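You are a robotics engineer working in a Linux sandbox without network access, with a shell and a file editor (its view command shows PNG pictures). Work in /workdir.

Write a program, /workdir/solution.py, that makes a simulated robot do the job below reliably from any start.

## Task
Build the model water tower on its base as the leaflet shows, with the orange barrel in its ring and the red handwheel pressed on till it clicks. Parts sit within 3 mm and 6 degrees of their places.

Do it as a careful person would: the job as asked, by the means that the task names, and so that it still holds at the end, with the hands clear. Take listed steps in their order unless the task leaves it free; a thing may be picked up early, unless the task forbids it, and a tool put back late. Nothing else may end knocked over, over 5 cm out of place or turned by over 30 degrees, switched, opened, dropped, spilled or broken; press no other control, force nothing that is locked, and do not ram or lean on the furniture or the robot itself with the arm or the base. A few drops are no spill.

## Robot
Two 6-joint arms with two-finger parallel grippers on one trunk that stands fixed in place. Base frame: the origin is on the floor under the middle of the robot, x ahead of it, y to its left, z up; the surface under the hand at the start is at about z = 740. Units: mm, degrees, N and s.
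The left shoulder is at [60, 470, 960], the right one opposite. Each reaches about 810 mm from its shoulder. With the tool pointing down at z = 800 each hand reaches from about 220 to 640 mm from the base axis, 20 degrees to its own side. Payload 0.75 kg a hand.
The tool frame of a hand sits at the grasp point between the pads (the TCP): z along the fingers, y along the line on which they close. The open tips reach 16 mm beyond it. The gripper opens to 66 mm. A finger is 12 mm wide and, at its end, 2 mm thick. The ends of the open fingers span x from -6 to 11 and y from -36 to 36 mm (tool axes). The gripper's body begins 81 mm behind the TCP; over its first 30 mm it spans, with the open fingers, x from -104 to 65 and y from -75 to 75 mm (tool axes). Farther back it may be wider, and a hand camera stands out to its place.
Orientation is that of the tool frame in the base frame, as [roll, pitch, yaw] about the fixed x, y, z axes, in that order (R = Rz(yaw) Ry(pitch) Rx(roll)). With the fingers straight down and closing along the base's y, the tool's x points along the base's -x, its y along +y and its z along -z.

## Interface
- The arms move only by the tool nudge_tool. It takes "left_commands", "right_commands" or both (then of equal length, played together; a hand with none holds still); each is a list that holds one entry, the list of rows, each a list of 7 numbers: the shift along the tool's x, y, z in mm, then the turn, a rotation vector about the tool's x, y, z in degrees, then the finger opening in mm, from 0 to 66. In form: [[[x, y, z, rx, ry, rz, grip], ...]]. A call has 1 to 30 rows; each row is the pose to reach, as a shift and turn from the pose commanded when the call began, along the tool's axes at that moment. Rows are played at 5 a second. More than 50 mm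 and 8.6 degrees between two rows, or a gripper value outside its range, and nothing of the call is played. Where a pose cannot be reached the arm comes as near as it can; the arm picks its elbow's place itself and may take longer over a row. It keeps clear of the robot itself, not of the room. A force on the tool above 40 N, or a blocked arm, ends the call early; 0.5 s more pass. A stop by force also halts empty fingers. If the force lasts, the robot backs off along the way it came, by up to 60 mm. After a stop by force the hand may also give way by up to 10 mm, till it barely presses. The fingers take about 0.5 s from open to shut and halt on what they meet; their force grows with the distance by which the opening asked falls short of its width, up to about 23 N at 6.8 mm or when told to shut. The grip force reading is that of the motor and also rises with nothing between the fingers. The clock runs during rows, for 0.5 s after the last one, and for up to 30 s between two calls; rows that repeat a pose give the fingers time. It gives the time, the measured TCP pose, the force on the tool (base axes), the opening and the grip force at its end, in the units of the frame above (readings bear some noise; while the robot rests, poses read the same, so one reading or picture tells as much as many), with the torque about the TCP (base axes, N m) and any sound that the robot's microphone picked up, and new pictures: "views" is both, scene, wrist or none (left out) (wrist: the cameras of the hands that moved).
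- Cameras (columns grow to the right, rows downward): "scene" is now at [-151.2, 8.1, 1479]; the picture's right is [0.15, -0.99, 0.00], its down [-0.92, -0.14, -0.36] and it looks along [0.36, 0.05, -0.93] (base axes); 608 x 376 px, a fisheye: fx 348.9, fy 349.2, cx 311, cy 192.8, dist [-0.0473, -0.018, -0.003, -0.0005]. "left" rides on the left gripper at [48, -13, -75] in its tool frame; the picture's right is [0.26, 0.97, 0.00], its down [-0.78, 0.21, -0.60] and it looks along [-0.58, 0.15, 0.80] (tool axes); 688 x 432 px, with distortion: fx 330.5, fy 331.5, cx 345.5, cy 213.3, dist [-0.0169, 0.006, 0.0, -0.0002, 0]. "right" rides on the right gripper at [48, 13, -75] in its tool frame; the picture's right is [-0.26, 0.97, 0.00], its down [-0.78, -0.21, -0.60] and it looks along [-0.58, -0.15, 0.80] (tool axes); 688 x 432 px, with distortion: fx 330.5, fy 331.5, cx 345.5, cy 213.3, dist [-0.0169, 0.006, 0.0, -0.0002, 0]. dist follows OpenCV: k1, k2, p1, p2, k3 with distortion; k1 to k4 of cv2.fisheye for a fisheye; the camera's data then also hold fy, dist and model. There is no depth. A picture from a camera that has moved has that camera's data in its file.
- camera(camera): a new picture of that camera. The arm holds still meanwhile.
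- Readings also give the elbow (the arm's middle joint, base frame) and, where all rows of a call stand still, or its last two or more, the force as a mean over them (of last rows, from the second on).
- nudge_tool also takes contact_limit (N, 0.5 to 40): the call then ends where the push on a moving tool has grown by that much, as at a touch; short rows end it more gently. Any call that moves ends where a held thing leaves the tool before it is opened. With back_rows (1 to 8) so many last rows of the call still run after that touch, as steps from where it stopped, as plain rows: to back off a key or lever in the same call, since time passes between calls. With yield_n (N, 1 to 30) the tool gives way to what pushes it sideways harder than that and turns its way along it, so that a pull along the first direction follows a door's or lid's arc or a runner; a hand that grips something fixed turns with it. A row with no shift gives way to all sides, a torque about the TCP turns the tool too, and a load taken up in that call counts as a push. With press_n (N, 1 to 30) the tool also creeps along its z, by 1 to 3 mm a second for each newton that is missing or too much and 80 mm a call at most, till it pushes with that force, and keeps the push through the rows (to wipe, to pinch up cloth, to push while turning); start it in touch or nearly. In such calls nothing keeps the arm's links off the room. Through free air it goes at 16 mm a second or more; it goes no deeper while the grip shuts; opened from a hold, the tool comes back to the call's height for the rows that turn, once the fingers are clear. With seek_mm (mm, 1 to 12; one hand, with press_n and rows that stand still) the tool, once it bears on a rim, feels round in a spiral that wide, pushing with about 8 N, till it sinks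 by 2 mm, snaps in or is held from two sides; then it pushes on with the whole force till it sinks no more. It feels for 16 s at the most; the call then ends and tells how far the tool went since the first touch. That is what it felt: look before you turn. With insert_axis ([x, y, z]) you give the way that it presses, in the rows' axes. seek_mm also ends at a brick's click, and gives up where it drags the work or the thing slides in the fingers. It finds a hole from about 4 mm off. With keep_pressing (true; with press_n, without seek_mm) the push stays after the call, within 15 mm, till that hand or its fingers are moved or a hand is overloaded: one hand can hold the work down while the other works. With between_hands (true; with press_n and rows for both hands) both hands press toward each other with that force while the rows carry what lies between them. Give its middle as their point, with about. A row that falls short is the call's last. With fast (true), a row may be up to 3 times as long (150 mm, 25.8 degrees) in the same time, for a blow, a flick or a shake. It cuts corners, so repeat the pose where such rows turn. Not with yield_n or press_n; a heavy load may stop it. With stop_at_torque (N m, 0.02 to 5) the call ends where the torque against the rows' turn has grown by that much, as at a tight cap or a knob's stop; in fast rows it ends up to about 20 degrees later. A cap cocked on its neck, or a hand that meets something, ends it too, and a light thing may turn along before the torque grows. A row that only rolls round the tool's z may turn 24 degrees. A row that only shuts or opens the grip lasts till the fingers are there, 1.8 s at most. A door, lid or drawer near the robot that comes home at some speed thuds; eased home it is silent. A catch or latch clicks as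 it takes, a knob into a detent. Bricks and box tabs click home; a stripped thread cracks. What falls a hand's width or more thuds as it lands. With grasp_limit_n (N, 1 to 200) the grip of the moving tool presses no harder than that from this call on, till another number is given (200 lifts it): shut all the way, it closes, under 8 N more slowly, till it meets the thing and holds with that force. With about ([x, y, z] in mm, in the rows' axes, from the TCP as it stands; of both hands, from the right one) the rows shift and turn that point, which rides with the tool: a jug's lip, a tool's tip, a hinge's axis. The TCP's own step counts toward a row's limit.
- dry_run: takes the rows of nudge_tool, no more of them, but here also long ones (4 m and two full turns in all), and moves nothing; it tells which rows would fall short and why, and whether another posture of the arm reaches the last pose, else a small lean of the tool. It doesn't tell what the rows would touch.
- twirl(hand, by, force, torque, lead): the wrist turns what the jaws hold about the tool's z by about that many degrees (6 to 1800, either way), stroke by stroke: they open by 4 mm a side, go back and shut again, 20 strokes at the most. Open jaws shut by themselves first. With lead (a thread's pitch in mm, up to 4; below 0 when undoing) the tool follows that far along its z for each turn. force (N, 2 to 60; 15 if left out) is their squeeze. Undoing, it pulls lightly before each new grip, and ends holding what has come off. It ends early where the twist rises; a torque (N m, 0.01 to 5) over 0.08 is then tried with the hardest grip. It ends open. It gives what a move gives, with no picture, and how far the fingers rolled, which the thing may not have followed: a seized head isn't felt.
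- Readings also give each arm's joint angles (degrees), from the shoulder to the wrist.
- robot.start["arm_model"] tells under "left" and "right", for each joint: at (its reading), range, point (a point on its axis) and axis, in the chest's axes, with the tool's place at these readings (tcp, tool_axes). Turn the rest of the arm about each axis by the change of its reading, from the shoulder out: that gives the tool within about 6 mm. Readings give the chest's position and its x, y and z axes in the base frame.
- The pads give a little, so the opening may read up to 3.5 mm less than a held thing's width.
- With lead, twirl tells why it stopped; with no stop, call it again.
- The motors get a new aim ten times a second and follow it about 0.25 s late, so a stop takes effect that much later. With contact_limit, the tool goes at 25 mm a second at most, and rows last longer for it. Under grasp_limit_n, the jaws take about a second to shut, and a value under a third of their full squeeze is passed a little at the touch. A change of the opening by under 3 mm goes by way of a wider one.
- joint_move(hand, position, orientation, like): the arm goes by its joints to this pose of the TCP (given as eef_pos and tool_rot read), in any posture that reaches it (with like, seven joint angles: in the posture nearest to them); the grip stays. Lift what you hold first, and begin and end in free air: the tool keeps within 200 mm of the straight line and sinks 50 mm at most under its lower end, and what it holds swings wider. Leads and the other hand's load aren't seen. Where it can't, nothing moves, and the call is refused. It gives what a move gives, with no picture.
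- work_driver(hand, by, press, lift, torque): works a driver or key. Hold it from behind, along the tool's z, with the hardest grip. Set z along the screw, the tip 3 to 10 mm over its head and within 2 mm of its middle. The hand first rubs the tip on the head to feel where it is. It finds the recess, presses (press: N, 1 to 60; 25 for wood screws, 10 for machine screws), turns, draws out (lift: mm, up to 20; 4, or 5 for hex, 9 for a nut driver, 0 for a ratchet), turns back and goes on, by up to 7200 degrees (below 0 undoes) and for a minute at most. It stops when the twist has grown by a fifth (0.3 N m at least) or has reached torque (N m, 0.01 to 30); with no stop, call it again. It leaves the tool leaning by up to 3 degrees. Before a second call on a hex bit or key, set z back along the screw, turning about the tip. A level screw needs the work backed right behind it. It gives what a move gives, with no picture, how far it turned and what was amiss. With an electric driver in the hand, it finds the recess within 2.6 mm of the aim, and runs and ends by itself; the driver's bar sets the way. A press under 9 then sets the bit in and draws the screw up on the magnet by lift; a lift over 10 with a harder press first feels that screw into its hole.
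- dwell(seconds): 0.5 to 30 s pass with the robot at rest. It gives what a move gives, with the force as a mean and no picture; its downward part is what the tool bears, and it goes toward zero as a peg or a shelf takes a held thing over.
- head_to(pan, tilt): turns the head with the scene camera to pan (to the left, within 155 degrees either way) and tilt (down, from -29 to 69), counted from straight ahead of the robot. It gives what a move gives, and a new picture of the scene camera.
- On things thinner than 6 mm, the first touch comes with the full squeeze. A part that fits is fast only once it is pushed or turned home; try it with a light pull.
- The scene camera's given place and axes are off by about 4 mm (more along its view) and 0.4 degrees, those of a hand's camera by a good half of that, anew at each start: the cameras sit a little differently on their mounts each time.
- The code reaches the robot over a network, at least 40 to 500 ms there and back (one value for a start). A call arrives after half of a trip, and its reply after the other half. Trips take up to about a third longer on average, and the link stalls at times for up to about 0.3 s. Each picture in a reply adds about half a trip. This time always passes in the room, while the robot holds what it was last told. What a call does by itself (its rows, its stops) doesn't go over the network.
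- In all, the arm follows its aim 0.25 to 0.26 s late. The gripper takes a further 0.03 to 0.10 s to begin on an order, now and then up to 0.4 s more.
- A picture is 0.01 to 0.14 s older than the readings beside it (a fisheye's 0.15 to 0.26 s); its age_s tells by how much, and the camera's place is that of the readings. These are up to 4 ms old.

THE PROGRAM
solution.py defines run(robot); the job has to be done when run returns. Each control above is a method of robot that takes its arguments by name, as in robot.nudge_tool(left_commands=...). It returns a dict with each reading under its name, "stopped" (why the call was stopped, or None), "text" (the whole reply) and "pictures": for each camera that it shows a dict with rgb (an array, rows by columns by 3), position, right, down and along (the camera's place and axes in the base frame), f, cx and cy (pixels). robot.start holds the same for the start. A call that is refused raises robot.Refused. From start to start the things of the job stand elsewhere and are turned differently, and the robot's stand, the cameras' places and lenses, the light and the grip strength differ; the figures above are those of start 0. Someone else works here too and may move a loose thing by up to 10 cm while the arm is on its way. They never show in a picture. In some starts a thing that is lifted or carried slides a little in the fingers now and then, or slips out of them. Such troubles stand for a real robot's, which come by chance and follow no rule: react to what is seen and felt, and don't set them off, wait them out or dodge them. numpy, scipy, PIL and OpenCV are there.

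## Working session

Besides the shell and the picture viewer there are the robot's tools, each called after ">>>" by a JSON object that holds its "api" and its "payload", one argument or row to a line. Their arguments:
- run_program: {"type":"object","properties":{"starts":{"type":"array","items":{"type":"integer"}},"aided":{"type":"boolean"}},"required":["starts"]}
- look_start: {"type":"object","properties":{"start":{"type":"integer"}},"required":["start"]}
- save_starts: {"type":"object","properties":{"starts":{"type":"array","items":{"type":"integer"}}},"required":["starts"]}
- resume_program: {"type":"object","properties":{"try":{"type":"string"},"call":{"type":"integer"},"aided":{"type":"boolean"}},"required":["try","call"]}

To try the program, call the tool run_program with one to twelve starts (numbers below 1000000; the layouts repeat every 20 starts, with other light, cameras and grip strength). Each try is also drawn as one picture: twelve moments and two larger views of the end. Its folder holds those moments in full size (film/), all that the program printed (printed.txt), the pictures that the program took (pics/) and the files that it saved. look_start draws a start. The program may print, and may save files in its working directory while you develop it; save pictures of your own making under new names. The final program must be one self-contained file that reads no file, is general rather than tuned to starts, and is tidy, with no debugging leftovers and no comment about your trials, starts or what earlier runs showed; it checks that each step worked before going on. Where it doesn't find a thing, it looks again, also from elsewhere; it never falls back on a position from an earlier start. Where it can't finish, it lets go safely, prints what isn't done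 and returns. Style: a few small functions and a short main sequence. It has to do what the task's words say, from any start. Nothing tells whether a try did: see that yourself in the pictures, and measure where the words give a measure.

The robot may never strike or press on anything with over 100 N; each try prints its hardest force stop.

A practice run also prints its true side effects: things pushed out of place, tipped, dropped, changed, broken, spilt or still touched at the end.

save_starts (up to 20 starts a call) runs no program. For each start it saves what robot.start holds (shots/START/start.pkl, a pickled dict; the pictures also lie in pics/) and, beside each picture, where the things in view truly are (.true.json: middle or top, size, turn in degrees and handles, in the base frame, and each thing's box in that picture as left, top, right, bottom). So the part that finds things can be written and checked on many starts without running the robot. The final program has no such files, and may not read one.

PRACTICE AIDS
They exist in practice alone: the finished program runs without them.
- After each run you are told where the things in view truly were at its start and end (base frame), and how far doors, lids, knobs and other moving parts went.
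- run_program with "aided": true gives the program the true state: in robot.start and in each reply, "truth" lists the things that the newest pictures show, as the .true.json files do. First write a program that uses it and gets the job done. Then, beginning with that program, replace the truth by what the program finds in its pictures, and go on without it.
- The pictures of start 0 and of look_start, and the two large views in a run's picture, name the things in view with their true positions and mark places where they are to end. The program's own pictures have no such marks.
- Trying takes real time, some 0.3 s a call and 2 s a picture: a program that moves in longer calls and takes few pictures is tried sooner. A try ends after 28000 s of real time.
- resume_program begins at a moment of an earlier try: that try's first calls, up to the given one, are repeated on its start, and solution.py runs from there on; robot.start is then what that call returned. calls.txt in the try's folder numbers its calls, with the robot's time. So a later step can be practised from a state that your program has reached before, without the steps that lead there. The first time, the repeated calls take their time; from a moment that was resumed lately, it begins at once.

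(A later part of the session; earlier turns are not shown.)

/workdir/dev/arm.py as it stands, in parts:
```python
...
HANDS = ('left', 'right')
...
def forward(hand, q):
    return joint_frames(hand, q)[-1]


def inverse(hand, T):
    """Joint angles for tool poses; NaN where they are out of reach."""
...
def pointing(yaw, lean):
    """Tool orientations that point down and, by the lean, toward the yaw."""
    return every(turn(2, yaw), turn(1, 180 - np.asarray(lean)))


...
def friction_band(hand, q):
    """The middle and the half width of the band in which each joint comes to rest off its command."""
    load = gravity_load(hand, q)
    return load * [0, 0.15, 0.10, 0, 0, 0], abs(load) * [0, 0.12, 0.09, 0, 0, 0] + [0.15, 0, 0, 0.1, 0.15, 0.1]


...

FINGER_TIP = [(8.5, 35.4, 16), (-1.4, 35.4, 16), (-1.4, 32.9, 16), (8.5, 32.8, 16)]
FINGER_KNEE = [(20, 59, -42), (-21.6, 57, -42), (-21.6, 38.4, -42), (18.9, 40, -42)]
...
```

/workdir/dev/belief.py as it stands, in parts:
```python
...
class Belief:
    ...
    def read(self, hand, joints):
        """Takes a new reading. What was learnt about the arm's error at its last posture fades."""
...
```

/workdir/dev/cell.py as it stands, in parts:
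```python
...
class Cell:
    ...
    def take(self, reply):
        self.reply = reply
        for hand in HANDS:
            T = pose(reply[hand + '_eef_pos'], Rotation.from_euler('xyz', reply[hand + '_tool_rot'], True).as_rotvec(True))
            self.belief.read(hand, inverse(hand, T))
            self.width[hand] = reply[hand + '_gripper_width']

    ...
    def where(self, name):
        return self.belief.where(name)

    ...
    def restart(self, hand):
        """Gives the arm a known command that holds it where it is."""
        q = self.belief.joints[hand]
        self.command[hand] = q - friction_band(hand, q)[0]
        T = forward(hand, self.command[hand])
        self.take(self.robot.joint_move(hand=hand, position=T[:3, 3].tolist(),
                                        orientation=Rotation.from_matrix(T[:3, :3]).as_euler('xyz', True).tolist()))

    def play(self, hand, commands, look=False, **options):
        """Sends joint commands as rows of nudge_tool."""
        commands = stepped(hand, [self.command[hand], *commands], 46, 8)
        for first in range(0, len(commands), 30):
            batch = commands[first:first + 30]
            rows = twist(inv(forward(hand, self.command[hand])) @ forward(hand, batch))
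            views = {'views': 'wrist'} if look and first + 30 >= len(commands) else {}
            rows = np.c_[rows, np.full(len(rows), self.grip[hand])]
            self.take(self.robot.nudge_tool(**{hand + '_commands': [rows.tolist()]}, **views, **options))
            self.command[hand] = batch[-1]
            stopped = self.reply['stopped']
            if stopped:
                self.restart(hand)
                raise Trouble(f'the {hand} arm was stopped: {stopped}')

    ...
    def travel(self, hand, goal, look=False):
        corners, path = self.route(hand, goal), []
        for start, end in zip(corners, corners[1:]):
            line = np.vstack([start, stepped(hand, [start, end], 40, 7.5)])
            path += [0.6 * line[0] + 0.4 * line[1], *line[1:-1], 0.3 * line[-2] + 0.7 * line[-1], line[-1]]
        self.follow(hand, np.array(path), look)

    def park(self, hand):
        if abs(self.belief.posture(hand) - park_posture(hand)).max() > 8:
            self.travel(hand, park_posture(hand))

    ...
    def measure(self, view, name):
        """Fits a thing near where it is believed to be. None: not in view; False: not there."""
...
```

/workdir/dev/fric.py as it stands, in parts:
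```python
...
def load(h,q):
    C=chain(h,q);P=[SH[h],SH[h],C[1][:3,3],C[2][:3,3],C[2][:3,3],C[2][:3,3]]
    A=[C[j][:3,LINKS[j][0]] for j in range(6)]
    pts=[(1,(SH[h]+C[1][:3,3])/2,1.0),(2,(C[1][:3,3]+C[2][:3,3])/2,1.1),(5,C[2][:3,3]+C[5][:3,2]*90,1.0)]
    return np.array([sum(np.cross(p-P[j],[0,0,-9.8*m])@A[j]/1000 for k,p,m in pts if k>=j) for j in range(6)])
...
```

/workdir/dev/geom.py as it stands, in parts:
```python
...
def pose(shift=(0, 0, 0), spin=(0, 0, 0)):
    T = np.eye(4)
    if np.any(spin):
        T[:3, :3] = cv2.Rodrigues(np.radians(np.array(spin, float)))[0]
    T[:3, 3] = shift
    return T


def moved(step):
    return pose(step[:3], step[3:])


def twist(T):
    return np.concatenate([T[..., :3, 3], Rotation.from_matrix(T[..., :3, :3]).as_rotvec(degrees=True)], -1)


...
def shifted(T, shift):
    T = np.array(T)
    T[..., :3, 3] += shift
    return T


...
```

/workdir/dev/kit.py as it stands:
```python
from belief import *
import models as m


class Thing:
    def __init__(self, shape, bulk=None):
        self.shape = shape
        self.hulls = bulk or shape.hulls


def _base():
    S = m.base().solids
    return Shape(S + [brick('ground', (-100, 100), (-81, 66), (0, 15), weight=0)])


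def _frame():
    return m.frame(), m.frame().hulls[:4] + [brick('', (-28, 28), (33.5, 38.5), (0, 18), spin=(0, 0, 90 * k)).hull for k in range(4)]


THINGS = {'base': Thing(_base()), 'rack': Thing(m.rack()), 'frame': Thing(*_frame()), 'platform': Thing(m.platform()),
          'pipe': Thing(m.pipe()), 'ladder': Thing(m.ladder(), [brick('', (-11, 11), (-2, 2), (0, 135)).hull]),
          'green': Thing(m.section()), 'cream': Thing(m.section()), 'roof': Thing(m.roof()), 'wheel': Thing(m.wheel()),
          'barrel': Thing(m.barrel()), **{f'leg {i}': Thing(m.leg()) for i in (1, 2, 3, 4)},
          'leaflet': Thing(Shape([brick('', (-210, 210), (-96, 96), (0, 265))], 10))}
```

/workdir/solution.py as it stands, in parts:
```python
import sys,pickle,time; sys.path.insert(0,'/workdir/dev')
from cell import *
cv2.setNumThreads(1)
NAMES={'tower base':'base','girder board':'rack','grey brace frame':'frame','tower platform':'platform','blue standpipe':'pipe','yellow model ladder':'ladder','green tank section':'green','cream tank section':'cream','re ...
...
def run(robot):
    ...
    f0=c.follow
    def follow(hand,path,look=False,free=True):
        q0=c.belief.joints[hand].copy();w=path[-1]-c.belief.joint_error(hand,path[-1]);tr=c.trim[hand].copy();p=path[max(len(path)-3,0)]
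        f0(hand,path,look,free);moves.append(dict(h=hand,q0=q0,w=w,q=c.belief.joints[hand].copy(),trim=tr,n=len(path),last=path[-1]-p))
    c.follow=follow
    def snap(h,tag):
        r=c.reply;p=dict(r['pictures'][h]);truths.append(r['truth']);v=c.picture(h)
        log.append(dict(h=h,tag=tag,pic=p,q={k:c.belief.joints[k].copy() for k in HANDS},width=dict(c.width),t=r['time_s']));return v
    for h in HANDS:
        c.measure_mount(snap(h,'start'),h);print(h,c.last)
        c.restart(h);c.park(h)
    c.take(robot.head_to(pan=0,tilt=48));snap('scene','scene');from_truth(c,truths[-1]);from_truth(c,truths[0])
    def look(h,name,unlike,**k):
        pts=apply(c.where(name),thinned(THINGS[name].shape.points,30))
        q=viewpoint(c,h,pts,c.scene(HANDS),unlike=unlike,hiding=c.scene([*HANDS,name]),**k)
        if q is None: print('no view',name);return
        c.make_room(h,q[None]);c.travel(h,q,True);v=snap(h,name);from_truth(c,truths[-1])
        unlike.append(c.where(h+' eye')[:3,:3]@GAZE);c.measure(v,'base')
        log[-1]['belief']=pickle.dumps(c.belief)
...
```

>>> {"api": "run_program", "payload": {
  "starts": [0,3,9,13],
  "aided": true
}}

```text
start 0: the program crashed; ended at 5 s after 2 calls; force stops 0; side effects: none; picture: runs/009_start0/film.png
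truly, at the start (base frame, mm): tower base middle [412.0, -24.0, 759.0], turned -164.0 degrees; tower leg middle [530.0, 320.0, 805.0], turned -90.0 degrees; tower leg middle [530.0, 267.0, 805.0], turned -90.0 degrees; tower leg middle [530.0, 214.0, 805.0], turned -90.0 degrees; tower leg middle [530.0, 161.0, 805.0], turned -90.0 degrees; grey brace frame middle [545.0, -214.0, 761.0], turned -14.0 degrees; tower platform middle [568.0, -357.0, 767.0], turned -160.0 degrees; blue standpipe middle [455.0, 300.0, 816.0], turned -90.0 degrees; yellow model ladder middle [459.0, 200.0, 815.0], turned -90.0 degrees; green tank section middle [367.0, -301.0, 769.0], turned -34.0 degrees; cream tank section middle [409.0, -504.0, 761.0], turned -4.0 degrees; red tank roof middle [336.0, -403.0, 768.0], turned -71.0 degrees; red handwheel middle [456.0, 108.0, 746.0], turned 87.0 degrees; tank board middle [450.0, -289.0, 748.0], turned -86.0 degrees; rusty roadside barrier middle [605.0, 813.0, 752.0], turned -86.0 degrees; green rag middle [627.0, 526.0, 761.0], its own corners [[631.0, 587.0, 742.0], [545.0, 551.0, 742.0], [701.0, 547.0, 764.0], [729.0, 539.0, 741.0]], 24% lying open
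truly, at the end (base frame, mm): tower base middle [412.0, -24.0, 759.0], turned -164.0 degrees; tower leg middle [530.0, 320.0, 805.0], turned -90.0 degrees; tower leg middle [530.0, 267.0, 805.0], turned -90.0 degrees; tower leg middle [530.0, 214.0, 805.0], turned -90.0 degrees; tower leg middle [530.0, 161.0, 805.0], turned -90.0 degrees; grey brace frame middle [545.0, -214.0, 761.0], turned -14.0 degrees; tower platform middle [568.0, -357.0, 767.0], turned -160.0 degrees; blue standpipe middle [455.0, 300.0, 816.0], turned -90.0 degrees; yellow model ladder middle [459.0, 200.0, 815.0], turned -90.0 degrees; green tank section middle [367.0, -301.0, 769.0], turned -34.0 degrees; cream tank section middle [409.0, -504.0, 761.0], turned -4.0 degrees; red tank roof middle [336.0, -403.0, 768.0], turned -71.0 degrees; red handwheel middle [456.0, 108.0, 746.0], turned 87.0 degrees; tank board middle [450.0, -289.0, 748.0], turned -86.0 degrees; girder board middle [455.0, 240.0, 753.0], turned -90.0 degrees
left (np.float64(0.7331780438523439), array([-0.38,  0.9 , -1.08,  0.17, -0.43, -0.09]))
Traceback (most recent call last):
  File "solution.py", line 26, in run
    c.measure_mount(snap(h,'start'),h);print(h,c.last)
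                    ~~~~^^^^^^^^^^^
  File "solution.py", line 23, in snap
    r=c.reply;p=dict(r['pictures'][h]);truths.append(r['truth']);v=c.picture(h)
                     ~~~~~~~~~~~~~^^^
KeyError: 'right'

start 3: the program crashed; ended at 5 s after 2 calls; force stops 0; side effects: none; picture: runs/009_start3/film.png
truly, at the start (base frame, mm): tower base middle [394.0, -76.0, 759.0], turned -105.0 degrees; tower leg middle [480.0, 270.0, 805.0], turned -90.0 degrees; tower leg middle [480.0, 217.0, 805.0], turned -90.0 degrees; tower leg middle [480.0, 164.0, 805.0], turned -90.0 degrees; tower leg middle [480.0, 111.0, 805.0], turned -90.0 degrees; grey brace frame middle [450.0, -307.0, 765.0], turned 21.0 degrees; tower platform middle [460.0, -542.0, 756.0], turned -2.0 degrees; blue standpipe middle [405.0, 250.0, 816.0], turned -90.0 degrees; yellow model ladder middle [409.0, 150.0, 815.0], turned -90.0 degrees; green tank section middle [335.0, -267.0, 769.0], turned -90.0 degrees; cream tank section middle [334.0, -386.0, 769.0], turned 91.0 degrees; red tank roof middle [343.0, -511.0, 767.0], turned -80.0 degrees; orange model barrel middle [535.0, 143.0, 751.0], turned -87.0 degrees; red handwheel middle [526.0, 202.0, 747.0], turned 98.0 degrees; tank board middle [410.0, -362.0, 748.0], turned -90.0 degrees; girder board middle [405.0, 190.0, 753.0], turned -90.0 degrees
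truly, at the end (base frame, mm): tower base middle [394.0, -76.0, 759.0], turned -105.0 degrees; tower leg middle [480.0, 270.0, 805.0], turned -90.0 degrees; tower leg middle [480.0, 217.0, 805.0], turned -90.0 degrees; tower leg middle [480.0, 164.0, 805.0], turned -90.0 degrees; tower leg middle [480.0, 111.0, 805.0], turned -90.0 degrees; grey brace frame middle [450.0, -307.0, 765.0], turned 21.0 degrees; tower platform middle [460.0, -542.0, 756.0], turned -2.0 degrees; blue standpipe middle [405.0, 250.0, 816.0], turned -90.0 degrees; yellow model ladder middle [409.0, 150.0, 815.0], turned -90.0 degrees; green tank section middle [335.0, -267.0, 769.0], turned -90.0 degrees; cream tank section middle [334.0, -386.0, 769.0], turned 91.0 degrees; red tank roof middle [343.0, -511.0, 767.0], turned -80.0 degrees; orange model barrel middle [535.0, 143.0, 751.0], turned -87.0 degrees; red handwheel middle [526.0, 202.0, 747.0], turned 98.0 degrees; tank board middle [410.0, -362.0, 748.0], turned -90.0 degrees; girder board middle [405.0, 190.0, 753.0], turned -90.0 degrees
left (np.float64(0.6949230610117705), array([ 3.9 , -1.09, -0.97,  0.04, -0.3 , -0.04]))
Traceback (most recent call last):
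  File "solution.py", line 26, in run
    c.measure_mount(snap(h,'start'),h);print(h,c.last)
                    ~~~~^^^^^^^^^^^
  File "solution.py", line 23, in snap
    r=c.reply;p=dict(r['pictures'][h]);truths.append(r['truth']);v=c.picture(h)
                     ~~~~~~~~~~~~~^^^
KeyError: 'right'

start 9: the program crashed; ended at 5 s after 2 calls; force stops 0; side effects: none; picture: runs/009_start9/film.png
truly, at the start (base frame, mm): tower base middle [493.0, -30.0, 759.0], turned -72.0 degrees; tower leg middle [557.0, 323.0, 805.0], turned -99.0 degrees; tower leg middle [549.0, 270.0, 805.0], turned -99.0 degrees; tower leg middle [541.0, 218.0, 805.0], turned -99.0 degrees; tower leg middle [532.0, 165.0, 805.0], turned -99.0 degrees; grey brace frame middle [483.0, -227.0, 764.0], turned 10.0 degrees; tower platform middle [562.0, -378.0, 767.0], turned 24.0 degrees; blue standpipe middle [480.0, 314.0, 816.0], turned -99.0 degrees; yellow model ladder middle [468.0, 215.0, 815.0], turned -99.0 degrees; green tank section middle [371.0, -304.0, 769.0], turned -71.0 degrees; cream tank section middle [331.0, -497.0, 761.0], turned 6.0 degrees; red tank roof middle [433.0, -489.0, 760.0], turned -76.0 degrees; orange model barrel middle [506.0, 244.0, 764.0], turned 153.0 degrees; red handwheel middle [310.0, 6.0, 746.0], turned 147.0 degrees; tank board middle [455.0, -310.0, 748.0], turned -90.0 degrees; water tower leaflet middle [721.0, -52.0, 873.0], turned -89.0 degrees
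truly, at the end (base frame, mm): tower base middle [493.0, -30.0, 759.0], turned -72.0 degrees; tower leg middle [557.0, 323.0, 805.0], turned -99.0 degrees; tower leg middle [549.0, 270.0, 805.0], turned -99.0 degrees; tower leg middle [541.0, 218.0, 805.0], turned -99.0 degrees; tower leg middle [532.0, 165.0, 805.0], turned -99.0 degrees; grey brace frame middle [483.0, -227.0, 764.0], turned 10.0 degrees; tower platform middle [562.0, -378.0, 767.0], turned 24.0 degrees; blue standpipe middle [480.0, 314.0, 816.0], turned -99.0 degrees; yellow model ladder middle [468.0, 215.0, 815.0], turned -99.0 degrees; green tank section middle [371.0, -304.0, 769.0], turned -71.0 degrees; cream tank section middle [331.0, -497.0, 761.0], turned 6.0 degrees; red tank roof middle [433.0, -489.0, 760.0], turned -76.0 degrees; orange model barrel middle [506.0, 244.0, 764.0], turned 153.0 degrees; red handwheel middle [310.0, 6.0, 746.0], turned 147.0 degrees; tank board middle [455.0, -310.0, 748.0], turned -90.0 degrees; girder board middle [471.0, 255.0, 753.0], turned -99.0 degrees
left (np.float64(0.7317345975739687), array([-1.33, -0.23,  6.04,  0.1 , -0.03,  0.  ]))
Traceback (most recent call last):
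  File "solution.py", line 26, in run
    c.measure_mount(snap(h,'start'),h);print(h,c.last)
                    ~~~~^^^^^^^^^^^
  File "solution.py", line 23, in snap
    r=c.reply;p=dict(r['pictures'][h]);truths.append(r['truth']);v=c.picture(h)
                     ~~~~~~~~~~~~~^^^
KeyError: 'right'

start 13: the program crashed; ended at 5 s after 2 calls; force stops 0; side effects: none; picture: runs/009_start13/film.png
truly, at the start (base frame, mm): tower base middle [340.0, -18.0, 759.0], turned -180.0 degrees; tower leg middle [480.0, 320.0, 805.0], turned -90.0 degrees; tower leg middle [480.0, 267.0, 805.0], turned -90.0 degrees; tower leg middle [480.0, 214.0, 805.0], turned -90.0 degrees; tower leg middle [480.0, 161.0, 805.0], turned -90.0 degrees; grey brace frame middle [465.0, -240.0, 765.0], turned -90.0 degrees; tower platform middle [503.0, -459.0, 760.0], turned -143.0 degrees; blue standpipe middle [405.0, 300.0, 816.0], turned -90.0 degrees; yellow model ladder middle [409.0, 200.0, 815.0], turned -90.0 degrees; green tank section middle [368.0, -183.0, 769.0], turned -28.0 degrees; cream tank section middle [589.0, -274.0, 761.0], turned 55.0 degrees; red tank roof middle [314.0, -357.0, 768.0], turned -32.0 degrees; orange model barrel middle [535.0, 304.0, 751.0], turned -92.0 degrees; red handwheel middle [325.0, 90.0, 746.0], turned -102.0 degrees; girder board middle [405.0, 240.0, 753.0], turned -90.0 degrees; water tower leaflet middle [682.0, 73.0, 873.0], turned -85.0 degrees
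truly, at the end (base frame, mm): tower base middle [340.0, -18.0, 759.0], turned -180.0 degrees; tower leg middle [480.0, 320.0, 805.0], turned -90.0 degrees; tower leg middle [480.0, 267.0, 805.0], turned -90.0 degrees; tower leg middle [480.0, 214.0, 805.0], turned -90.0 degrees; tower leg middle [480.0, 161.0, 805.0], turned -90.0 degrees; grey brace frame middle [465.0, -240.0, 765.0], turned -90.0 degrees; tower platform middle [503.0, -459.0, 760.0], turned -143.0 degrees; blue standpipe middle [405.0, 300.0, 816.0], turned -90.0 degrees; yellow model ladder middle [409.0, 200.0, 815.0], turned -90.0 degrees; green tank section middle [368.0, -183.0, 769.0], turned -28.0 degrees; cream tank section middle [589.0, -274.0, 761.0], turned 55.0 degrees; red tank roof middle [314.0, -357.0, 768.0], turned -32.0 degrees; orange model barrel middle [535.0, 304.0, 751.0], turned -92.0 degrees; red handwheel middle [325.0, 90.0, 746.0], turned -102.0 degrees; girder board middle [405.0, 240.0, 753.0], turned -90.0 degrees; tank board middle [405.0, -310.0, 748.0], turned -90.0 degrees
left (np.float64(0.7333501414223959), array([ 2.54,  1.04, -1.46,  0.01, -0.3 , -0.11]))
Traceback (most recent call last):
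  File "solution.py", line 26, in run
    c.measure_mount(snap(h,'start'),h);print(h,c.last)
                    ~~~~^^^^^^^^^^^
  File "solution.py", line 23, in snap
    r=c.reply;p=dict(r['pictures'][h]);truths.append(r['truth']);v=c.picture(h)
                     ~~~~~~~~~~~~~^^^
KeyError: 'right'
```

```bash
cd /workdir; cat > dev/mock0.py <<'E'
import sys,pickle,json,copy
sys.path.insert(0,'/workdir/dev')
from arm import *
class Refused(Exception): pass
class Mock:
    Refused=Refused
    def __init__(s,n):
        s.start=pickle.load(open(f'/workdir/shots/{n}/start.pkl','rb'));s.truth=json.load(open(f'/workdir/shots/{n}/pics/000_scene.true.json'))['things'];s.start['truth']=s.truth
        s.pics=dict(s.start['pictures']);s.t=0;s.calls=0;s.npics=0;s.g={h:66 for h in HANDS}
        s.cmd={h:pose(s.start[h+'_eef_pos'],Rotation.from_euler('xyz',s.start[h+'_tool_rot'],True).as_rotvec(True)) for h in HANDS}
        s.q={h:inverse(h,s.cmd[h]) for h in HANDS}
    def to(s,h,T):
        s.cmd[h]=T;q=inverse(h,T);assert np.isfinite(q).all();m,w=friction_band(h,q);s.q[h]=np.clip(s.q[h],q+m-w,q+m+w)
    def reply(s,cams=()):
        s.calls+=1;s.npics+=len(cams);r=dict(time_s=s.t,stopped=None,text='',truth=s.truth,pictures={c:s.pics[c] for c in cams})
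        for h in HANDS:
            T=forward(h,s.q[h]);r[h+'_eef_pos']=T[:3,3].round(1).tolist();r[h+'_tool_rot']=Rotation.from_matrix(T[:3,:3]).as_euler('xyz',True).round(1).tolist();r[h+'_gripper_width']=s.g[h];r[h+'_contact_force']=[0,0,0]
        return r
    def joint_move(s,hand,position,orientation,**k): s.to(hand,pose(position,Rotation.from_euler('xyz',orientation,True).as_rotvec(True)));s.t+=1;return s.reply()
    def nudge_tool(s,views=None,**k):
        json.dumps(k)
        for h in HANDS:
            if h+'_commands' in k:
                rows=k[h+'_commands'][0];assert 1<=len(rows)<=30;T0=s.cmd[h]
                for r in rows:
                    T=T0@moved(r[:6]);d=twist(inv(s.cmd[h])@T);assert norm(d[:3])<50 and norm(d[3:])<8.6 and 0<=r[6]<=66,d;s.to(h,T);s.grip(h,r[6])
                s.t+=.2*len(rows)+.7;cam=h
        return s.reply([cam] if views else [])
    def grip(s,h,g): s.g[h]=g
    def head_to(s,pan,tilt): return s.reply(['scene'])
    def dwell(s,seconds): s.t+=seconds;return s.reply()
    def camera(s,camera): s.npics+=1;return dict(pictures={camera:s.pics[camera]},text='')
E
python - <<'E'
s=open('/workdir/solution.py').read()
s=s.replace("print(h,c.last)\n        c.restart(h);c.park(h)","\n    for h in HANDS: c.restart(h);c.park(h)").replace("c.measure(v,'base')","MOCK or c.measure(v,'base')").replace("cv2.setNumThreads(1)","cv2.setNumThreads(1);MOCK=False")
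s=s.replace("    try:\n        for h in HANDS:","    def look(*a,look0=look,**k):\n        try: look0(*a,**k)\n        except Trouble as e: print(a[1],e)\n    try:\n        for h in HANDS:")
open('/workdir/solution.py','w').write(s)
s=open('/workdir/dev/arm.py').read()
s=s.replace("[(8.5, 35.4, 16), (-1.4, 35.4, 16), (-1.4, 32.9, 16), (8.5, 32.8, 16)]","[(8.2, 35.4, 16), (-1.7, 35.4, 16), (-1.7, 32.9, 16), (8.2, 32.8, 16)]")
open('/workdir/dev/arm.py','w').write(s)
E
cd /tmp; time python - <<'E'
import sys;sys.path[:0]=['/workdir','/workdir/dev']
import solution,mock0
solution.MOCK=True
for n in (0,13):
    r=mock0.Mock(n);solution.run(r);print(r.t,r.calls,r.npics)
E
```

```text
cpu 8.464019727
223.49999999999994 76 33
cpu 21.065795474
264.00000000000006 81 38
real	0m15.293s
user	0m20.908s
sys	0m0.248s
```

>>> {"api": "run_program", "payload": {
  "starts": [3,9,13],
  "aided": true
}}

```text
start 3: the program ran to its end; ended at 259 s after 78 calls; force stops 0; side effects: none; picture: runs/010_start3/film.png
truly, at the start (base frame, mm): tower base middle [394.0, -76.0, 759.0], turned -105.0 degrees; tower leg middle [480.0, 270.0, 805.0], turned -90.0 degrees; tower leg middle [480.0, 217.0, 805.0], turned -90.0 degrees; tower leg middle [480.0, 164.0, 805.0], turned -90.0 degrees; tower leg middle [480.0, 111.0, 805.0], turned -90.0 degrees; grey brace frame middle [450.0, -307.0, 765.0], turned 21.0 degrees; tower platform middle [460.0, -542.0, 756.0], turned -2.0 degrees; blue standpipe middle [405.0, 250.0, 816.0], turned -90.0 degrees; yellow model ladder middle [409.0, 150.0, 815.0], turned -90.0 degrees; green tank section middle [335.0, -267.0, 769.0], turned -90.0 degrees; cream tank section middle [334.0, -386.0, 769.0], turned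 91.0 degrees; red tank roof middle [343.0, -511.0, 767.0], turned -80.0 degrees; orange model barrel middle [535.0, 143.0, 751.0], turned -87.0 degrees; red handwheel middle [526.0, 202.0, 747.0], turned 98.0 degrees; tank board middle [410.0, -362.0, 748.0], turned -90.0 degrees; girder board middle [405.0, 190.0, 753.0], turned -90.0 degrees
truly, at the end (base frame, mm): tower base middle [394.0, -76.0, 759.0], turned -105.0 degrees; tower leg middle [480.0, 270.0, 805.0], turned -90.0 degrees; tower leg middle [480.0, 217.0, 805.0], turned -90.0 degrees; tower leg middle [480.0, 164.0, 805.0], turned -90.0 degrees; tower leg middle [480.0, 111.0, 805.0], turned -90.0 degrees; grey brace frame middle [450.0, -307.0, 765.0], turned 21.0 degrees; tower platform middle [414.0, -617.0, 751.0], turned -1.0 degrees; blue standpipe middle [405.0, 250.0, 816.0], turned -90.0 degrees; yellow model ladder middle [409.0, 150.0, 815.0], turned -90.0 degrees; green tank section middle [335.0, -267.0, 769.0], turned -90.0 degrees; cream tank section middle [334.0, -386.0, 769.0], turned 91.0 degrees; red tank roof middle [343.0, -511.0, 767.0], turned -80.0 degrees; orange model barrel middle [535.0, 143.0, 751.0], turned -87.0 degrees; tank board middle [410.0, -362.0, 748.0], turned -90.0 degrees; girder board middle [405.0, 190.0, 753.0], turned -90.0 degrees; green rag middle [577.0, 476.0, 761.0], its own corners [[582.0, 536.0, 742.0], [495.0, 501.0, 742.0], [652.0, 497.0, 764.0], [679.0, 488.0, 741.0]], 24% lying open
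no view wheel
cpu 10.553204517

start 9: the program ran to its end; ended at 283 s after 80 calls; force stops 0; side effects: none; picture: runs/010_start9/film.png
truly, at the start (base frame, mm): tower base middle [493.0, -30.0, 759.0], turned -72.0 degrees; tower leg middle [557.0, 323.0, 805.0], turned -99.0 degrees; tower leg middle [549.0, 270.0, 805.0], turned -99.0 degrees; tower leg middle [541.0, 218.0, 805.0], turned -99.0 degrees; tower leg middle [532.0, 165.0, 805.0], turned -99.0 degrees; grey brace frame middle [483.0, -227.0, 764.0], turned 10.0 degrees; tower platform middle [562.0, -378.0, 767.0], turned 24.0 degrees; blue standpipe middle [480.0, 314.0, 816.0], turned -99.0 degrees; yellow model ladder middle [468.0, 215.0, 815.0], turned -99.0 degrees; green tank section middle [371.0, -304.0, 769.0], turned -71.0 degrees; cream tank section middle [331.0, -497.0, 761.0], turned 6.0 degrees; red tank roof middle [433.0, -489.0, 760.0], turned -76.0 degrees; orange model barrel middle [506.0, 244.0, 764.0], turned 153.0 degrees; red handwheel middle [310.0, 6.0, 746.0], turned 147.0 degrees; tank board middle [455.0, -310.0, 748.0], turned -90.0 degrees; water tower leaflet middle [721.0, -52.0, 873.0], turned -89.0 degrees
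truly, at the end (base frame, mm): tower base middle [493.0, -30.0, 759.0], turned -72.0 degrees; tower leg middle [557.0, 323.0, 805.0], turned -99.0 degrees; tower leg middle [549.0, 270.0, 805.0], turned -99.0 degrees; tower leg middle [541.0, 218.0, 805.0], turned -99.0 degrees; tower leg middle [532.0, 165.0, 805.0], turned -99.0 degrees; grey brace frame middle [483.0, -227.0, 764.0], turned 10.0 degrees; tower platform middle [562.0, -378.0, 767.0], turned 24.0 degrees; blue standpipe middle [480.0, 314.0, 816.0], turned -99.0 degrees; yellow model ladder middle [468.0, 215.0, 815.0], turned -99.0 degrees; green tank section middle [371.0, -304.0, 769.0], turned -71.0 degrees; cream tank section middle [331.0, -497.0, 761.0], turned 6.0 degrees; red tank roof middle [433.0, -489.0, 760.0], turned -76.0 degrees; red handwheel middle [310.0, 6.0, 746.0], turned 147.0 degrees; tank board middle [455.0, -310.0, 748.0], turned -90.0 degrees; girder board middle [471.0, 255.0, 753.0], turned -99.0 degrees
no view barrel
cpu 11.662502146

start 13: the program ran to its end; ended at 270 s after 81 calls; force stops 0; side effects: none; picture: runs/010_start13/film.png
truly, at the start (base frame, mm): tower base middle [340.0, -18.0, 759.0], turned -180.0 degrees; tower leg middle [480.0, 320.0, 805.0], turned -90.0 degrees; tower leg middle [480.0, 267.0, 805.0], turned -90.0 degrees; tower leg middle [480.0, 214.0, 805.0], turned -90.0 degrees; tower leg middle [480.0, 161.0, 805.0], turned -90.0 degrees; grey brace frame middle [465.0, -240.0, 765.0], turned -90.0 degrees; tower platform middle [503.0, -459.0, 760.0], turned -143.0 degrees; blue standpipe middle [405.0, 300.0, 816.0], turned -90.0 degrees; yellow model ladder middle [409.0, 200.0, 815.0],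 turned -90.0 degrees; green tank section middle [368.0, -183.0, 769.0], turned -28.0 degrees; cream tank section middle [589.0, -274.0, 761.0], turned 55.0 degrees; red tank roof middle [314.0, -357.0, 768.0], turned -32.0 degrees; orange model barrel middle [535.0, 304.0, 751.0], turned -92.0 degrees; red handwheel middle [325.0, 90.0, 746.0], turned -102.0 degrees; girder board middle [405.0, 240.0, 753.0], turned -90.0 degrees; water tower leaflet middle [682.0, 73.0, 873.0], turned -85.0 degrees
truly, at the end (base frame, mm): tower base middle [340.0, -18.0, 759.0], turned -180.0 degrees; tower leg middle [480.0, 320.0, 805.0], turned -90.0 degrees; tower leg middle [480.0, 267.0, 805.0], turned -90.0 degrees; tower leg middle [480.0, 214.0, 805.0], turned -90.0 degrees; tower leg middle [480.0, 161.0, 805.0], turned -90.0 degrees; grey brace frame middle [465.0, -240.0, 765.0], turned -90.0 degrees; tower platform middle [503.0, -459.0, 760.0], turned -143.0 degrees; blue standpipe middle [405.0, 300.0, 816.0], turned -90.0 degrees; yellow model ladder middle [409.0, 200.0, 815.0], turned -90.0 degrees; green tank section middle [368.0, -183.0, 769.0], turned -28.0 degrees; cream tank section middle [589.0, -274.0, 761.0], turned 55.0 degrees; red tank roof middle [314.0, -357.0, 768.0], turned -32.0 degrees; red handwheel middle [325.0, 90.0, 746.0], turned -102.0 degrees; tank board middle [405.0, -310.0, 748.0], turned -90.0 degrees; girder board middle [405.0, 240.0, 753.0], turned -90.0 degrees; green rag middle [577.0, 526.0, 761.0], its own corners [[582.0, 586.0, 742.0], [495.0, 551.0, 742.0], [652.0, 547.0, 764.0], [679.0, 538.0, 741.0]], 24% lying open
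cpu 12.684566066
```

```bash
cd /workdir
cat > /tmp/t.py <<'E'
import sys,pickle;sys.path.insert(0,'/workdir/dev')
from cell import *
np.set_printoptions(precision=2,suppress=True,linewidth=200)
for s in (3,9,13):
    D=pickle.load(open(f'runs/010_start{s}/log.pkl','rb'))
    if s==3:
        for l,t in zip(D['log'],D['truths'][1:]):
            p=[x['centre'] for x in t if x['name']=='tower platform']
            if p: print(l['t'],l['h'],l['tag'],p,forward('right',l['q']['right'])[:3,3])
    for h in HANDS:
        M=[m for m in D['moves'] if m['h']==h]
        e=np.array([norm((forward(h,m['q'])-forward(h,m['w']))[:3,3]) for m in M]);big=np.array([m['n']>2 for m in M])
        print(s,h,'big',e[big].round(1),'\n   small',e[~big].round(1));print('   sd big',np.std([m['q']-m['w'] for m in M if m['n']>2],0),'small',np.std([m['q']-m['w'] for m in M if m['n']<=2],0),'trim',M[-1]['trim'].ravel())
    B=D['belief'];print(' base',twist(B.where('base')),B.value['left joints'],B.value['right joints'])
E
python /tmp/t.py
```

```text
0.0 left start [[460.0, -542.0, 756.0]] [ 353.7 -279.9 1005.4]
0.0 right start [[460.0, -542.0, 756.0]] [ 353.7 -279.9 1005.4]
10.5 scene scene [[460.0, -542.0, 756.0]] [ 301.5 -399.3 1079.6]
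15.5 left base [[460.0, -542.0, 756.0]] [ 301.4 -399.4 1079.9]
19.6 left base [[460.0, -542.0, 756.0]] [ 301.5 -399.1 1080.2]
26.3 left base [[460.0, -542.0, 756.0]] [ 301.4 -399.1 1080.4]
30.5 left base [[460.0, -542.0, 756.0]] [ 301.3 -399.2 1080.5]
37.4 left base [[460.0, -542.0, 756.0]] [ 301.2 -399.2 1080.6]
67.3 left rack [[460.0, -542.0, 756.0]] [ 301.  -399.4 1081. ]
74.5 left rack [[460.0, -542.0, 756.0]] [ 300.9 -399.4 1081. ]
78.3 left rack [[460.0, -542.0, 756.0]] [ 300.9 -399.4 1081. ]
83.9 left leg 1 [[460.0, -542.0, 756.0]] [ 300.9 -399.4 1081. ]
88.9 left leg 1 [[460.0, -542.0, 756.0]] [ 300.9 -399.4 1081.1]
92.9 left leg 3 [[460.0, -542.0, 756.0]] [ 300.9 -399.4 1081.1]
101.8 left leg 3 [[460.0, -542.0, 756.0]] [ 300.9 -399.4 1081.1]
107.3 left pipe [[460.0, -542.0, 756.0]] [ 300.9 -399.4 1081.1]
113.3 left pipe [[460.0, -542.0, 756.0]] [ 300.9 -399.4 1081.1]
116.7 left ladder [[460.0, -542.0, 756.0]] [ 300.9 -399.4 1081.1]
121.9 left ladder [[460.0, -542.0, 756.0]] [ 300.9 -399.4 1081.1]
131.0 left wheel [[460.0, -542.0, 756.0]] [ 300.9 -399.4 1081.2]
134.0 left barrel [[460.0, -542.0, 756.0]] [ 300.9 -399.4 1081.2]
142.6 left barrel [[460.0, -542.0, 756.0]] [ 300.9 -399.4 1081.2]
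148.1 left base [[460.0, -542.0, 756.0]] [ 300.9 -399.4 1081.2]
159.0 right base [[460.0, -542.0, 756.0]] [ 337.2 -116.7  855.7]
163.4 right base [[460.0, -542.0, 756.0]] [ 433.7 -161.8  837.3]
169.7 right base [[460.0, -542.0, 756.0]] [345.4 -33.1 847.8]
174.2 right base [[460.0, -542.0, 756.0]] [408.6 -54.7 872.6]
178.2 right base [[460.0, -542.0, 756.0]] [ 465.6 -140.5  829.6]
205.9 right frame [[460.0, -542.0, 756.0]] [ 488.6 -318.7  838.2]
210.9 right frame [[460.0, -542.0, 756.0]] [ 459.  -371.6  819.5]
217.1 right platform [[429.0, -593.0, 751.0]] [ 488.8 -518.3  829.7]
222.0 right platform [[414.0, -617.0, 751.0]] [ 395.1 -456.3  836.5]
226.0 right green [[414.0, -617.0, 751.0]] [ 305.5 -262.6  829.7]
231.1 right green [[414.0, -617.0, 751.0]] [ 347.6 -233.7  817.6]
234.9 right cream [[414.0, -617.0, 751.0]] [ 357.2 -375.6  831.4]
238.2 right cream [[414.0, -617.0, 751.0]] [ 375.2 -408.   816. ]
241.8 right roof [[414.0, -617.0, 751.0]] [ 364.2 -520.1  822.2]
247.0 right roof [[414.0, -617.0, 751.0]] [ 337.7 -473.1  809.9]
253.9 right base [[414.0, -617.0, 751.0]] [ 330.3 -124.3  843.7]
3 left big [1.2 1.3 5.1 1.9 1.5 0.8 2.  1.  4.6 1.9 0.9 1.5 1.1 0.4 5.3 4.1 1.3 0.9 3.7 2.3 0.5 2.1] 
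   small [1.9 0.6 1.3 1.4 2.  1.3 1.2 2.  0.7 0.8 3.6 2.  0.7 0.9 3.2 1.4]
   sd big [0.07 0.31 0.25 0.24 0.21 0.16] small [0.06 0.1  0.16 0.51 0.19 0.56] trim [ 0.02 -0.06  0.15 -0.03  0.02  0.08 -0.02 -0.08 -0.04  0.25 -0.15 -0.05]
3 right big [1.7 0.7 2.1 0.3 4.1 1.9 1.1 1.4 2.  0.9 0.8 1.8 1.4 1.  0.6 0.6 0.4 1.4] 
   small [1.5 1.3 0.9 1.3 1.  1.  0.9 0.9 0.9 1.  3.4 0.7 0.9 0.7 0.5 0.5]
   sd big [0.06 0.2  0.19 0.2  0.16 0.18] small [0.05 0.15 0.15 0.13 0.08 0.1 ] trim [-0.02 -0.05  0.19  0.04  0.01 -0.12  0.01 -0.03  0.13  0.15  0.07  0.07]
 base [ 405.79  -72.9   740.21    0.27   -0.   -103.89] [ 2.02 -0.85  0.52 -3.3   1.2  -0.13] [ 0.75 -0.14 -0.23 -0.11 -2.55  1.16]
9 left big [2.  0.7 1.9 3.  3.2 1.7 1.3 2.9 2.  1.  0.9 0.9 3.  1.5 0.6 1.4 0.5 2.8 1.2 0.8 1.5 2.3] 
   small [1.6 0.5 1.3 1.2 0.4 0.3 0.8 1.3 1.2 1.5 1.5 0.4 1.1 0.8 1.8 0.3]
   sd big [0.07 0.25 0.25 0.27 0.2  0.2 ] small [0.06 0.09 0.18 0.34 0.09 0.42] trim [ 0.   -0.09  0.07  0.35 -0.05 -0.33 -0.    0.05  0.06  0.29  0.04 -0.19]
9 right big [2.2 1.2 1.3 1.6 5.1 2.8 1.1 1.3 0.9 1.1 1.5 1.2 1.6 1.2 2.9 2.1 1.5 2.6] 
   small [2.7 0.6 0.7 0.7 0.5 0.7 0.8 1.2 1.2 0.8 2.  1.  1.  1.1 0.6 0.8]
   sd big [0.06 0.3  0.23 0.22 0.13 0.13] small [0.06 0.08 0.14 0.2  0.13 0.17] trim [ 0.    0.05  0.01  0.07  0.01  0.09 -0.1   0.09  0.14  0.01 -0.07 -0.06]
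 base [503.03 -23.45 740.49  -0.03  -0.18 -71.24] [ 1.28 -0.46  0.59 -2.1   0.37  1.14] [-0.27 -0.2  -0.75  1.79 -0.66 -0.42]
13 left big [1.2 1.8 2.4 1.  0.8 1.5 2.5 2.  4.  1.5 1.4 1.  1.7 3.4 2.9 1.9 3.  1.1 1.7 1.8 2.  1.7 1.8] 
   small [1.4 0.8 2.1 2.8 2.8 1.7 1.  1.4 1.5 2.5 2.6 1.8 2.5 1.5 1.8 0.9]
   sd big [0.15 0.19 0.33 0.24 0.21 0.26] small [0.09 0.2  0.24 0.14 0.21 0.18] trim [-0.11  0.01  0.12 -0.1  -0.03 -0.05 -0.05  0.02 -0.04  0.21 -0.01  0.1 ]
13 right big [1.  2.1 2.8 3.  3.1 1.8 2.6 1.2 2.3 1.3 2.2 1.7 3.4 3.9 2.9 1.7 2.2 1.3] 
   small [2.8 0.3 0.3 0.8 0.6 1.6 1.2 0.4 2.1 1.3 2.  0.7 1.9 1.6 1.5 1.3]
   sd big [0.11 0.25 0.28 0.18 0.22 0.21] small [0.06 0.17 0.31 0.1  0.18 0.14] trim [-0.07 -0.02  0.2   0.06  0.08 -0.2  -0.15  0.05 -0.13  0.13  0.01 -0.2 ]
 base [345.43 -28.05 738.89   0.27  -0.11 179.94] [ 0.39 -0.5   0.18 -2.3  -2.7  -0.4 ] [ 0.14  0.27 -0.12 -1.43 -0.93  2.04]
```

```bash
cd /workdir; cat > /tmp/t.py <<'E'
import sys,pickle;sys.path.insert(0,'/workdir/dev')
from cell import *
import matplotlib
E
python -c "import matplotlib" 2>&1; cat > dev/plot.py <<'E'
import cv2,numpy as np
COL=[(200,0,0),(0,0,220),(0,150,0),(200,0,200),(0,160,220),(0,0,0),(150,150,0)]
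def panel(series,title='',W=480,H=300,lim=None,lines=False):
    im=np.full((H,W,3),255,np.uint8);P=np.vstack([np.c_[x,y] for x,y in series]);lo,hi=(P.min(0),P.max(0)) if lim is None else np.array(lim,float).reshape(2,2).T
    hi=np.maximum(hi,lo+1e-6);f=lambda p:np.c_[35+(p[:,0]-lo[0])/(hi[0]-lo[0])*(W-45),H-18-(p[:,1]-lo[1])/(hi[1]-lo[1])*(H-36)].astype(int)
    for a in(0,1):
        st=10**np.floor(np.log10((hi[a]-lo[a])/2));st*=2 if (hi[a]-lo[a])/st>10 else 1
        for v in np.arange(np.ceil(lo[a]/st),hi[a]/st+.01)*st:
            p=np.array([lo,hi]);p[:,a]=v;q=f(p);cv2.line(im,tuple(q[0]),tuple(q[1]),(120,)*3 if abs(v)<1e-9 else (225,)*3)
            cv2.putText(im,f'{v:.3g}',(q[0][0]-8,H-4) if a==0 else (0,q[0][1]+4),0,.33,(0,0,0))
    for i,(x,y) in enumerate(series):
        q=f(np.c_[x,y])
        if lines: cv2.polylines(im,[q.astype(np.int32)],False,COL[i%7])
        for p in q: cv2.circle(im,tuple(map(int,p)),2,COL[i%7],-1)
    cv2.putText(im,title,(45,13),0,.45,(0,0,0));return im
def save(ims,cols,out='/workdir/dev/v/a.png'):
    while len(ims)%cols: ims.append(ims[0]*0+255)
    cv2.imwrite(out,np.vstack([np.hstack(ims[i:i+cols]) for i in range(0,len(ims),cols)]))
E
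cat > /tmp/t.py <<'E'
import sys,pickle;sys.path.insert(0,'/workdir/dev')
from cell import *
from plot import *
S=[]
for s in (3,9,13):
    D=pickle.load(open(f'runs/010_start{s}/log.pkl','rb'))
    for h in HANDS:
        M=[m for m in D['moves'] if m['h']==h and m['n']<=2];S.append((np.array([m['w']-m['q0'] for m in M]),np.array([m['q']-m['q0'] for m in M])))
save([panel([(a[:,j],b[:,j]) for a,b in S],f'J{j+1} asked vs got',lim=(-1.2,1.2,-1.2,1.2),H=360,W=420) for j in range(6)],3)
E
python /tmp/t.py
```

```text
Traceback (most recent call last):
  File "<string>", line 1, in <module>
    import matplotlib
ModuleNotFoundError: No module named 'matplotlib'
```

View /workdir/dev/v/a.png

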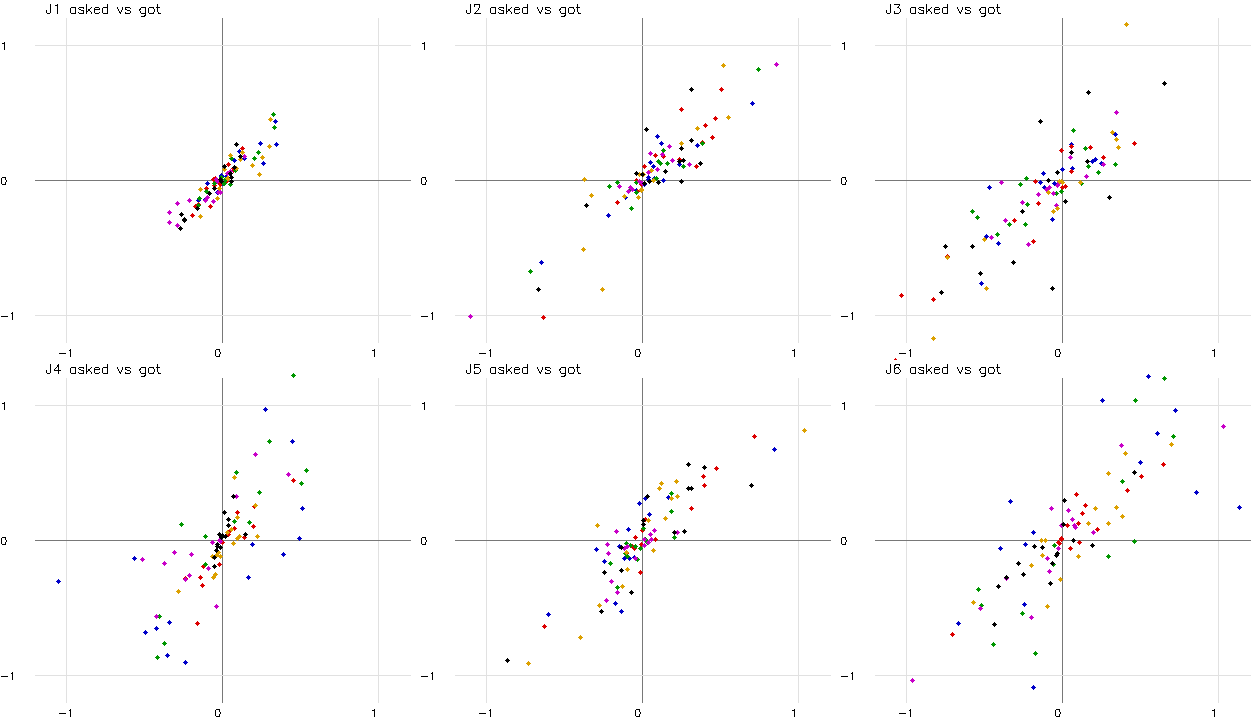

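```bash
cd /workdir; cp solution.py dev/collect1.py; cat > solution.py <<'E'
import sys,pickle,time; sys.path.insert(0,'/workdir/dev')
from cell import *
def run(robot):
    c=Cell(robot);log=[]
    for h in HANDS: c.restart(h)
    Q={'left':inverse('left',shifted(pointing(-40,35)[0],[470,140,960])),'right':inverse('right',shifted(pointing(30,15)[0],[430,-200,920]))}
    for h in HANDS: c.travel(h,Q[h])
    band={h:friction_band(h,Q[h]) for h in HANDS}
    def go(tag,us,extra=0):
        k={}
        for h in HANDS:
            cm=np.array([Q[h]-band[h][0]+u*np.maximum(band[h][1],.2)+np.sign(u)*extra*(abs(u)>.99) for u in us])
            k[h+'_commands']=[np.c_[twist(inv(forward(h,c.command[h]))@forward(h,cm)),np.full(len(us),66)].tolist()];c.command[h]=cm[-1]
        r=robot.nudge_tool(**k);c.take(r)
        log.append(dict(tag=tag,t=r['time_s'],cmd=dict(c.command),q=dict(c.belief.joints),j={h:r[h+'_joint angles'] for h in HANDS},f={h:r[h+'_contact_force'] for h in HANDS}))
    for u in np.r_[np.arange(0,2.5,.125),np.arange(2.5,-2.5,-.125),np.arange(-2.5,2.5,.125)]: go('stair',[u])
    for u in (3,1,-1,-3): go('x',[u])
    for i in range(20): go('hold',[-3])
    for u in (-1,1,2): go('x',[u])
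    for i in range(20): go('hold',[2])
    go('x',[0])
    for i in range(24): s=(-1)**(i+1);go('rep',[s,s,s,0],.3)
    for i in range(16): s=(-1)**(i+1);go('rep2',[s]*8+[0],.3)
    pickle.dump(dict(log=log,Q=Q,band=band),open('log.pkl','wb'))
E
cd /tmp; python - <<'E'
import sys;sys.path[:0]=['/workdir','/workdir/dev']
import solution,mock0
r=mock0.Mock(13);solution.run(r);print(r.t,r.calls,r.q)
E
```

```text
Traceback (most recent call last):
  File "<stdin>", line 3, in <module>
  File "/workdir/solution.py", line 16, in run
    for u in np.r_[np.arange(0,2.5,.125),np.arange(2.5,-2.5,-.125),np.arange(-2.5,2.5,.125)]: go('stair',[u])
                                                                                              ~~^^^^^^^^^^^^^
  File "/workdir/solution.py", line 15, in go
    log.append(dict(tag=tag,t=r['time_s'],cmd=dict(c.command),q=dict(c.belief.joints),j={h:r[h+'_joint angles'] for h in HANDS},f={h:r[h+'_contact_force'] for h in HANDS}))
                                                                                           ~^^^^^^^^^^^^^^^^^^^
KeyError: 'left_joint angles'
```

>>> {"api": "run_program", "payload": {
  "starts": [13],
  "aided": true
}}

```text
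start 13: the program ran to its end; ended at 201 s after 192 calls; force stops 0; side effects: none; picture: runs/011_start13/film.png
truly, at the start (base frame, mm): tower base middle [340.0, -18.0, 759.0], turned -180.0 degrees; tower leg middle [480.0, 320.0, 805.0], turned -90.0 degrees; tower leg middle [480.0, 267.0, 805.0], turned -90.0 degrees; tower leg middle [480.0, 214.0, 805.0], turned -90.0 degrees; tower leg middle [480.0, 161.0, 805.0], turned -90.0 degrees; grey brace frame middle [465.0, -240.0, 765.0], turned -90.0 degrees; tower platform middle [503.0, -459.0, 760.0], turned -143.0 degrees; blue standpipe middle [405.0, 300.0, 816.0], turned -90.0 degrees; yellow model ladder middle [409.0, 200.0, 815.0], turned -90.0 degrees; green tank section middle [368.0, -183.0, 769.0], turned -28.0 degrees; cream tank section middle [589.0, -274.0, 761.0], turned 55.0 degrees; red tank roof middle [314.0, -357.0, 768.0], turned -32.0 degrees; orange model barrel middle [535.0, 304.0, 751.0], turned -92.0 degrees; red handwheel middle [325.0, 90.0, 746.0], turned -102.0 degrees; girder board middle [405.0, 240.0, 753.0], turned -90.0 degrees; water tower leaflet middle [682.0, 73.0, 873.0], turned -85.0 degrees
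truly, at the end (base frame, mm): tower base middle [340.0, -18.0, 759.0], turned -180.0 degrees; tower leg middle [480.0, 320.0, 805.0], turned -90.0 degrees; tower leg middle [480.0, 267.0, 805.0], turned -90.0 degrees; tower leg middle [480.0, 214.0, 805.0], turned -90.0 degrees; tower leg middle [480.0, 161.0, 805.0], turned -90.0 degrees; grey brace frame middle [465.0, -240.0, 765.0], turned -90.0 degrees; tower platform middle [503.0, -459.0, 760.0], turned -143.0 degrees; blue standpipe middle [405.0, 300.0, 816.0], turned -90.0 degrees; yellow model ladder middle [409.0, 200.0, 815.0], turned -90.0 degrees; green tank section middle [368.0, -183.0, 769.0], turned -28.0 degrees; cream tank section middle [589.0, -274.0, 761.0], turned 55.0 degrees; red tank roof middle [314.0, -357.0, 768.0], turned -32.0 degrees; orange model barrel middle [535.0, 304.0, 751.0], turned -92.0 degrees; red handwheel middle [325.0, 90.0, 746.0], turned -102.0 degrees; tank board middle [405.0, -310.0, 748.0], turned -90.0 degrees; girder board middle [405.0, 240.0, 753.0], turned -90.0 degrees
```

```bash
cd /workdir; cat > /tmp/t.py <<'E'
import sys,pickle;sys.path.insert(0,'/workdir/dev')
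from cell import *
from plot import *
np.set_printoptions(precision=2,suppress=True,linewidth=200)
D=pickle.load(open('runs/011_start13/log.pkl','rb'));L=D['log'];ims=[]
for h in HANDS:
    print(D['Q'][h],D['band'][h])
    cm=np.array([l['cmd'][h] for l in L])-D['Q'][h]+D['band'][h][0];q=np.array([l['q'][h] for l in L])-D['Q'][h];n=np.arange(len(L))
    for j in (0,1,2,4): ims.append(panel([(n,q[:,j]),(n,np.clip(cm[:,j],q[:,j].min()-.3,q[:,j].max()+.3))],f'{h} J{j+1} reading(blue) cmd(red)',W=860,H=280,lines=True))
save([ims[i] for i in(0,4,1,5,2,6,3,7)],2)
E
python /tmp/t.py
```

```text
[-38.5   14.62  97.23  -1.57  33.17   2.54] (array([0.  , 1.22, 0.47, 0.  , 0.  , 0.  ]), array([0.15, 0.98, 0.43, 0.1 , 0.15, 0.1 ]))
[36.9  14.52 99.6  -2.29 51.01  8.1 ] (array([0.  , 1.17, 0.44, 0.  , 0.  , 0.  ]), array([0.15, 0.93, 0.39, 0.1 , 0.15, 0.1 ]))
```

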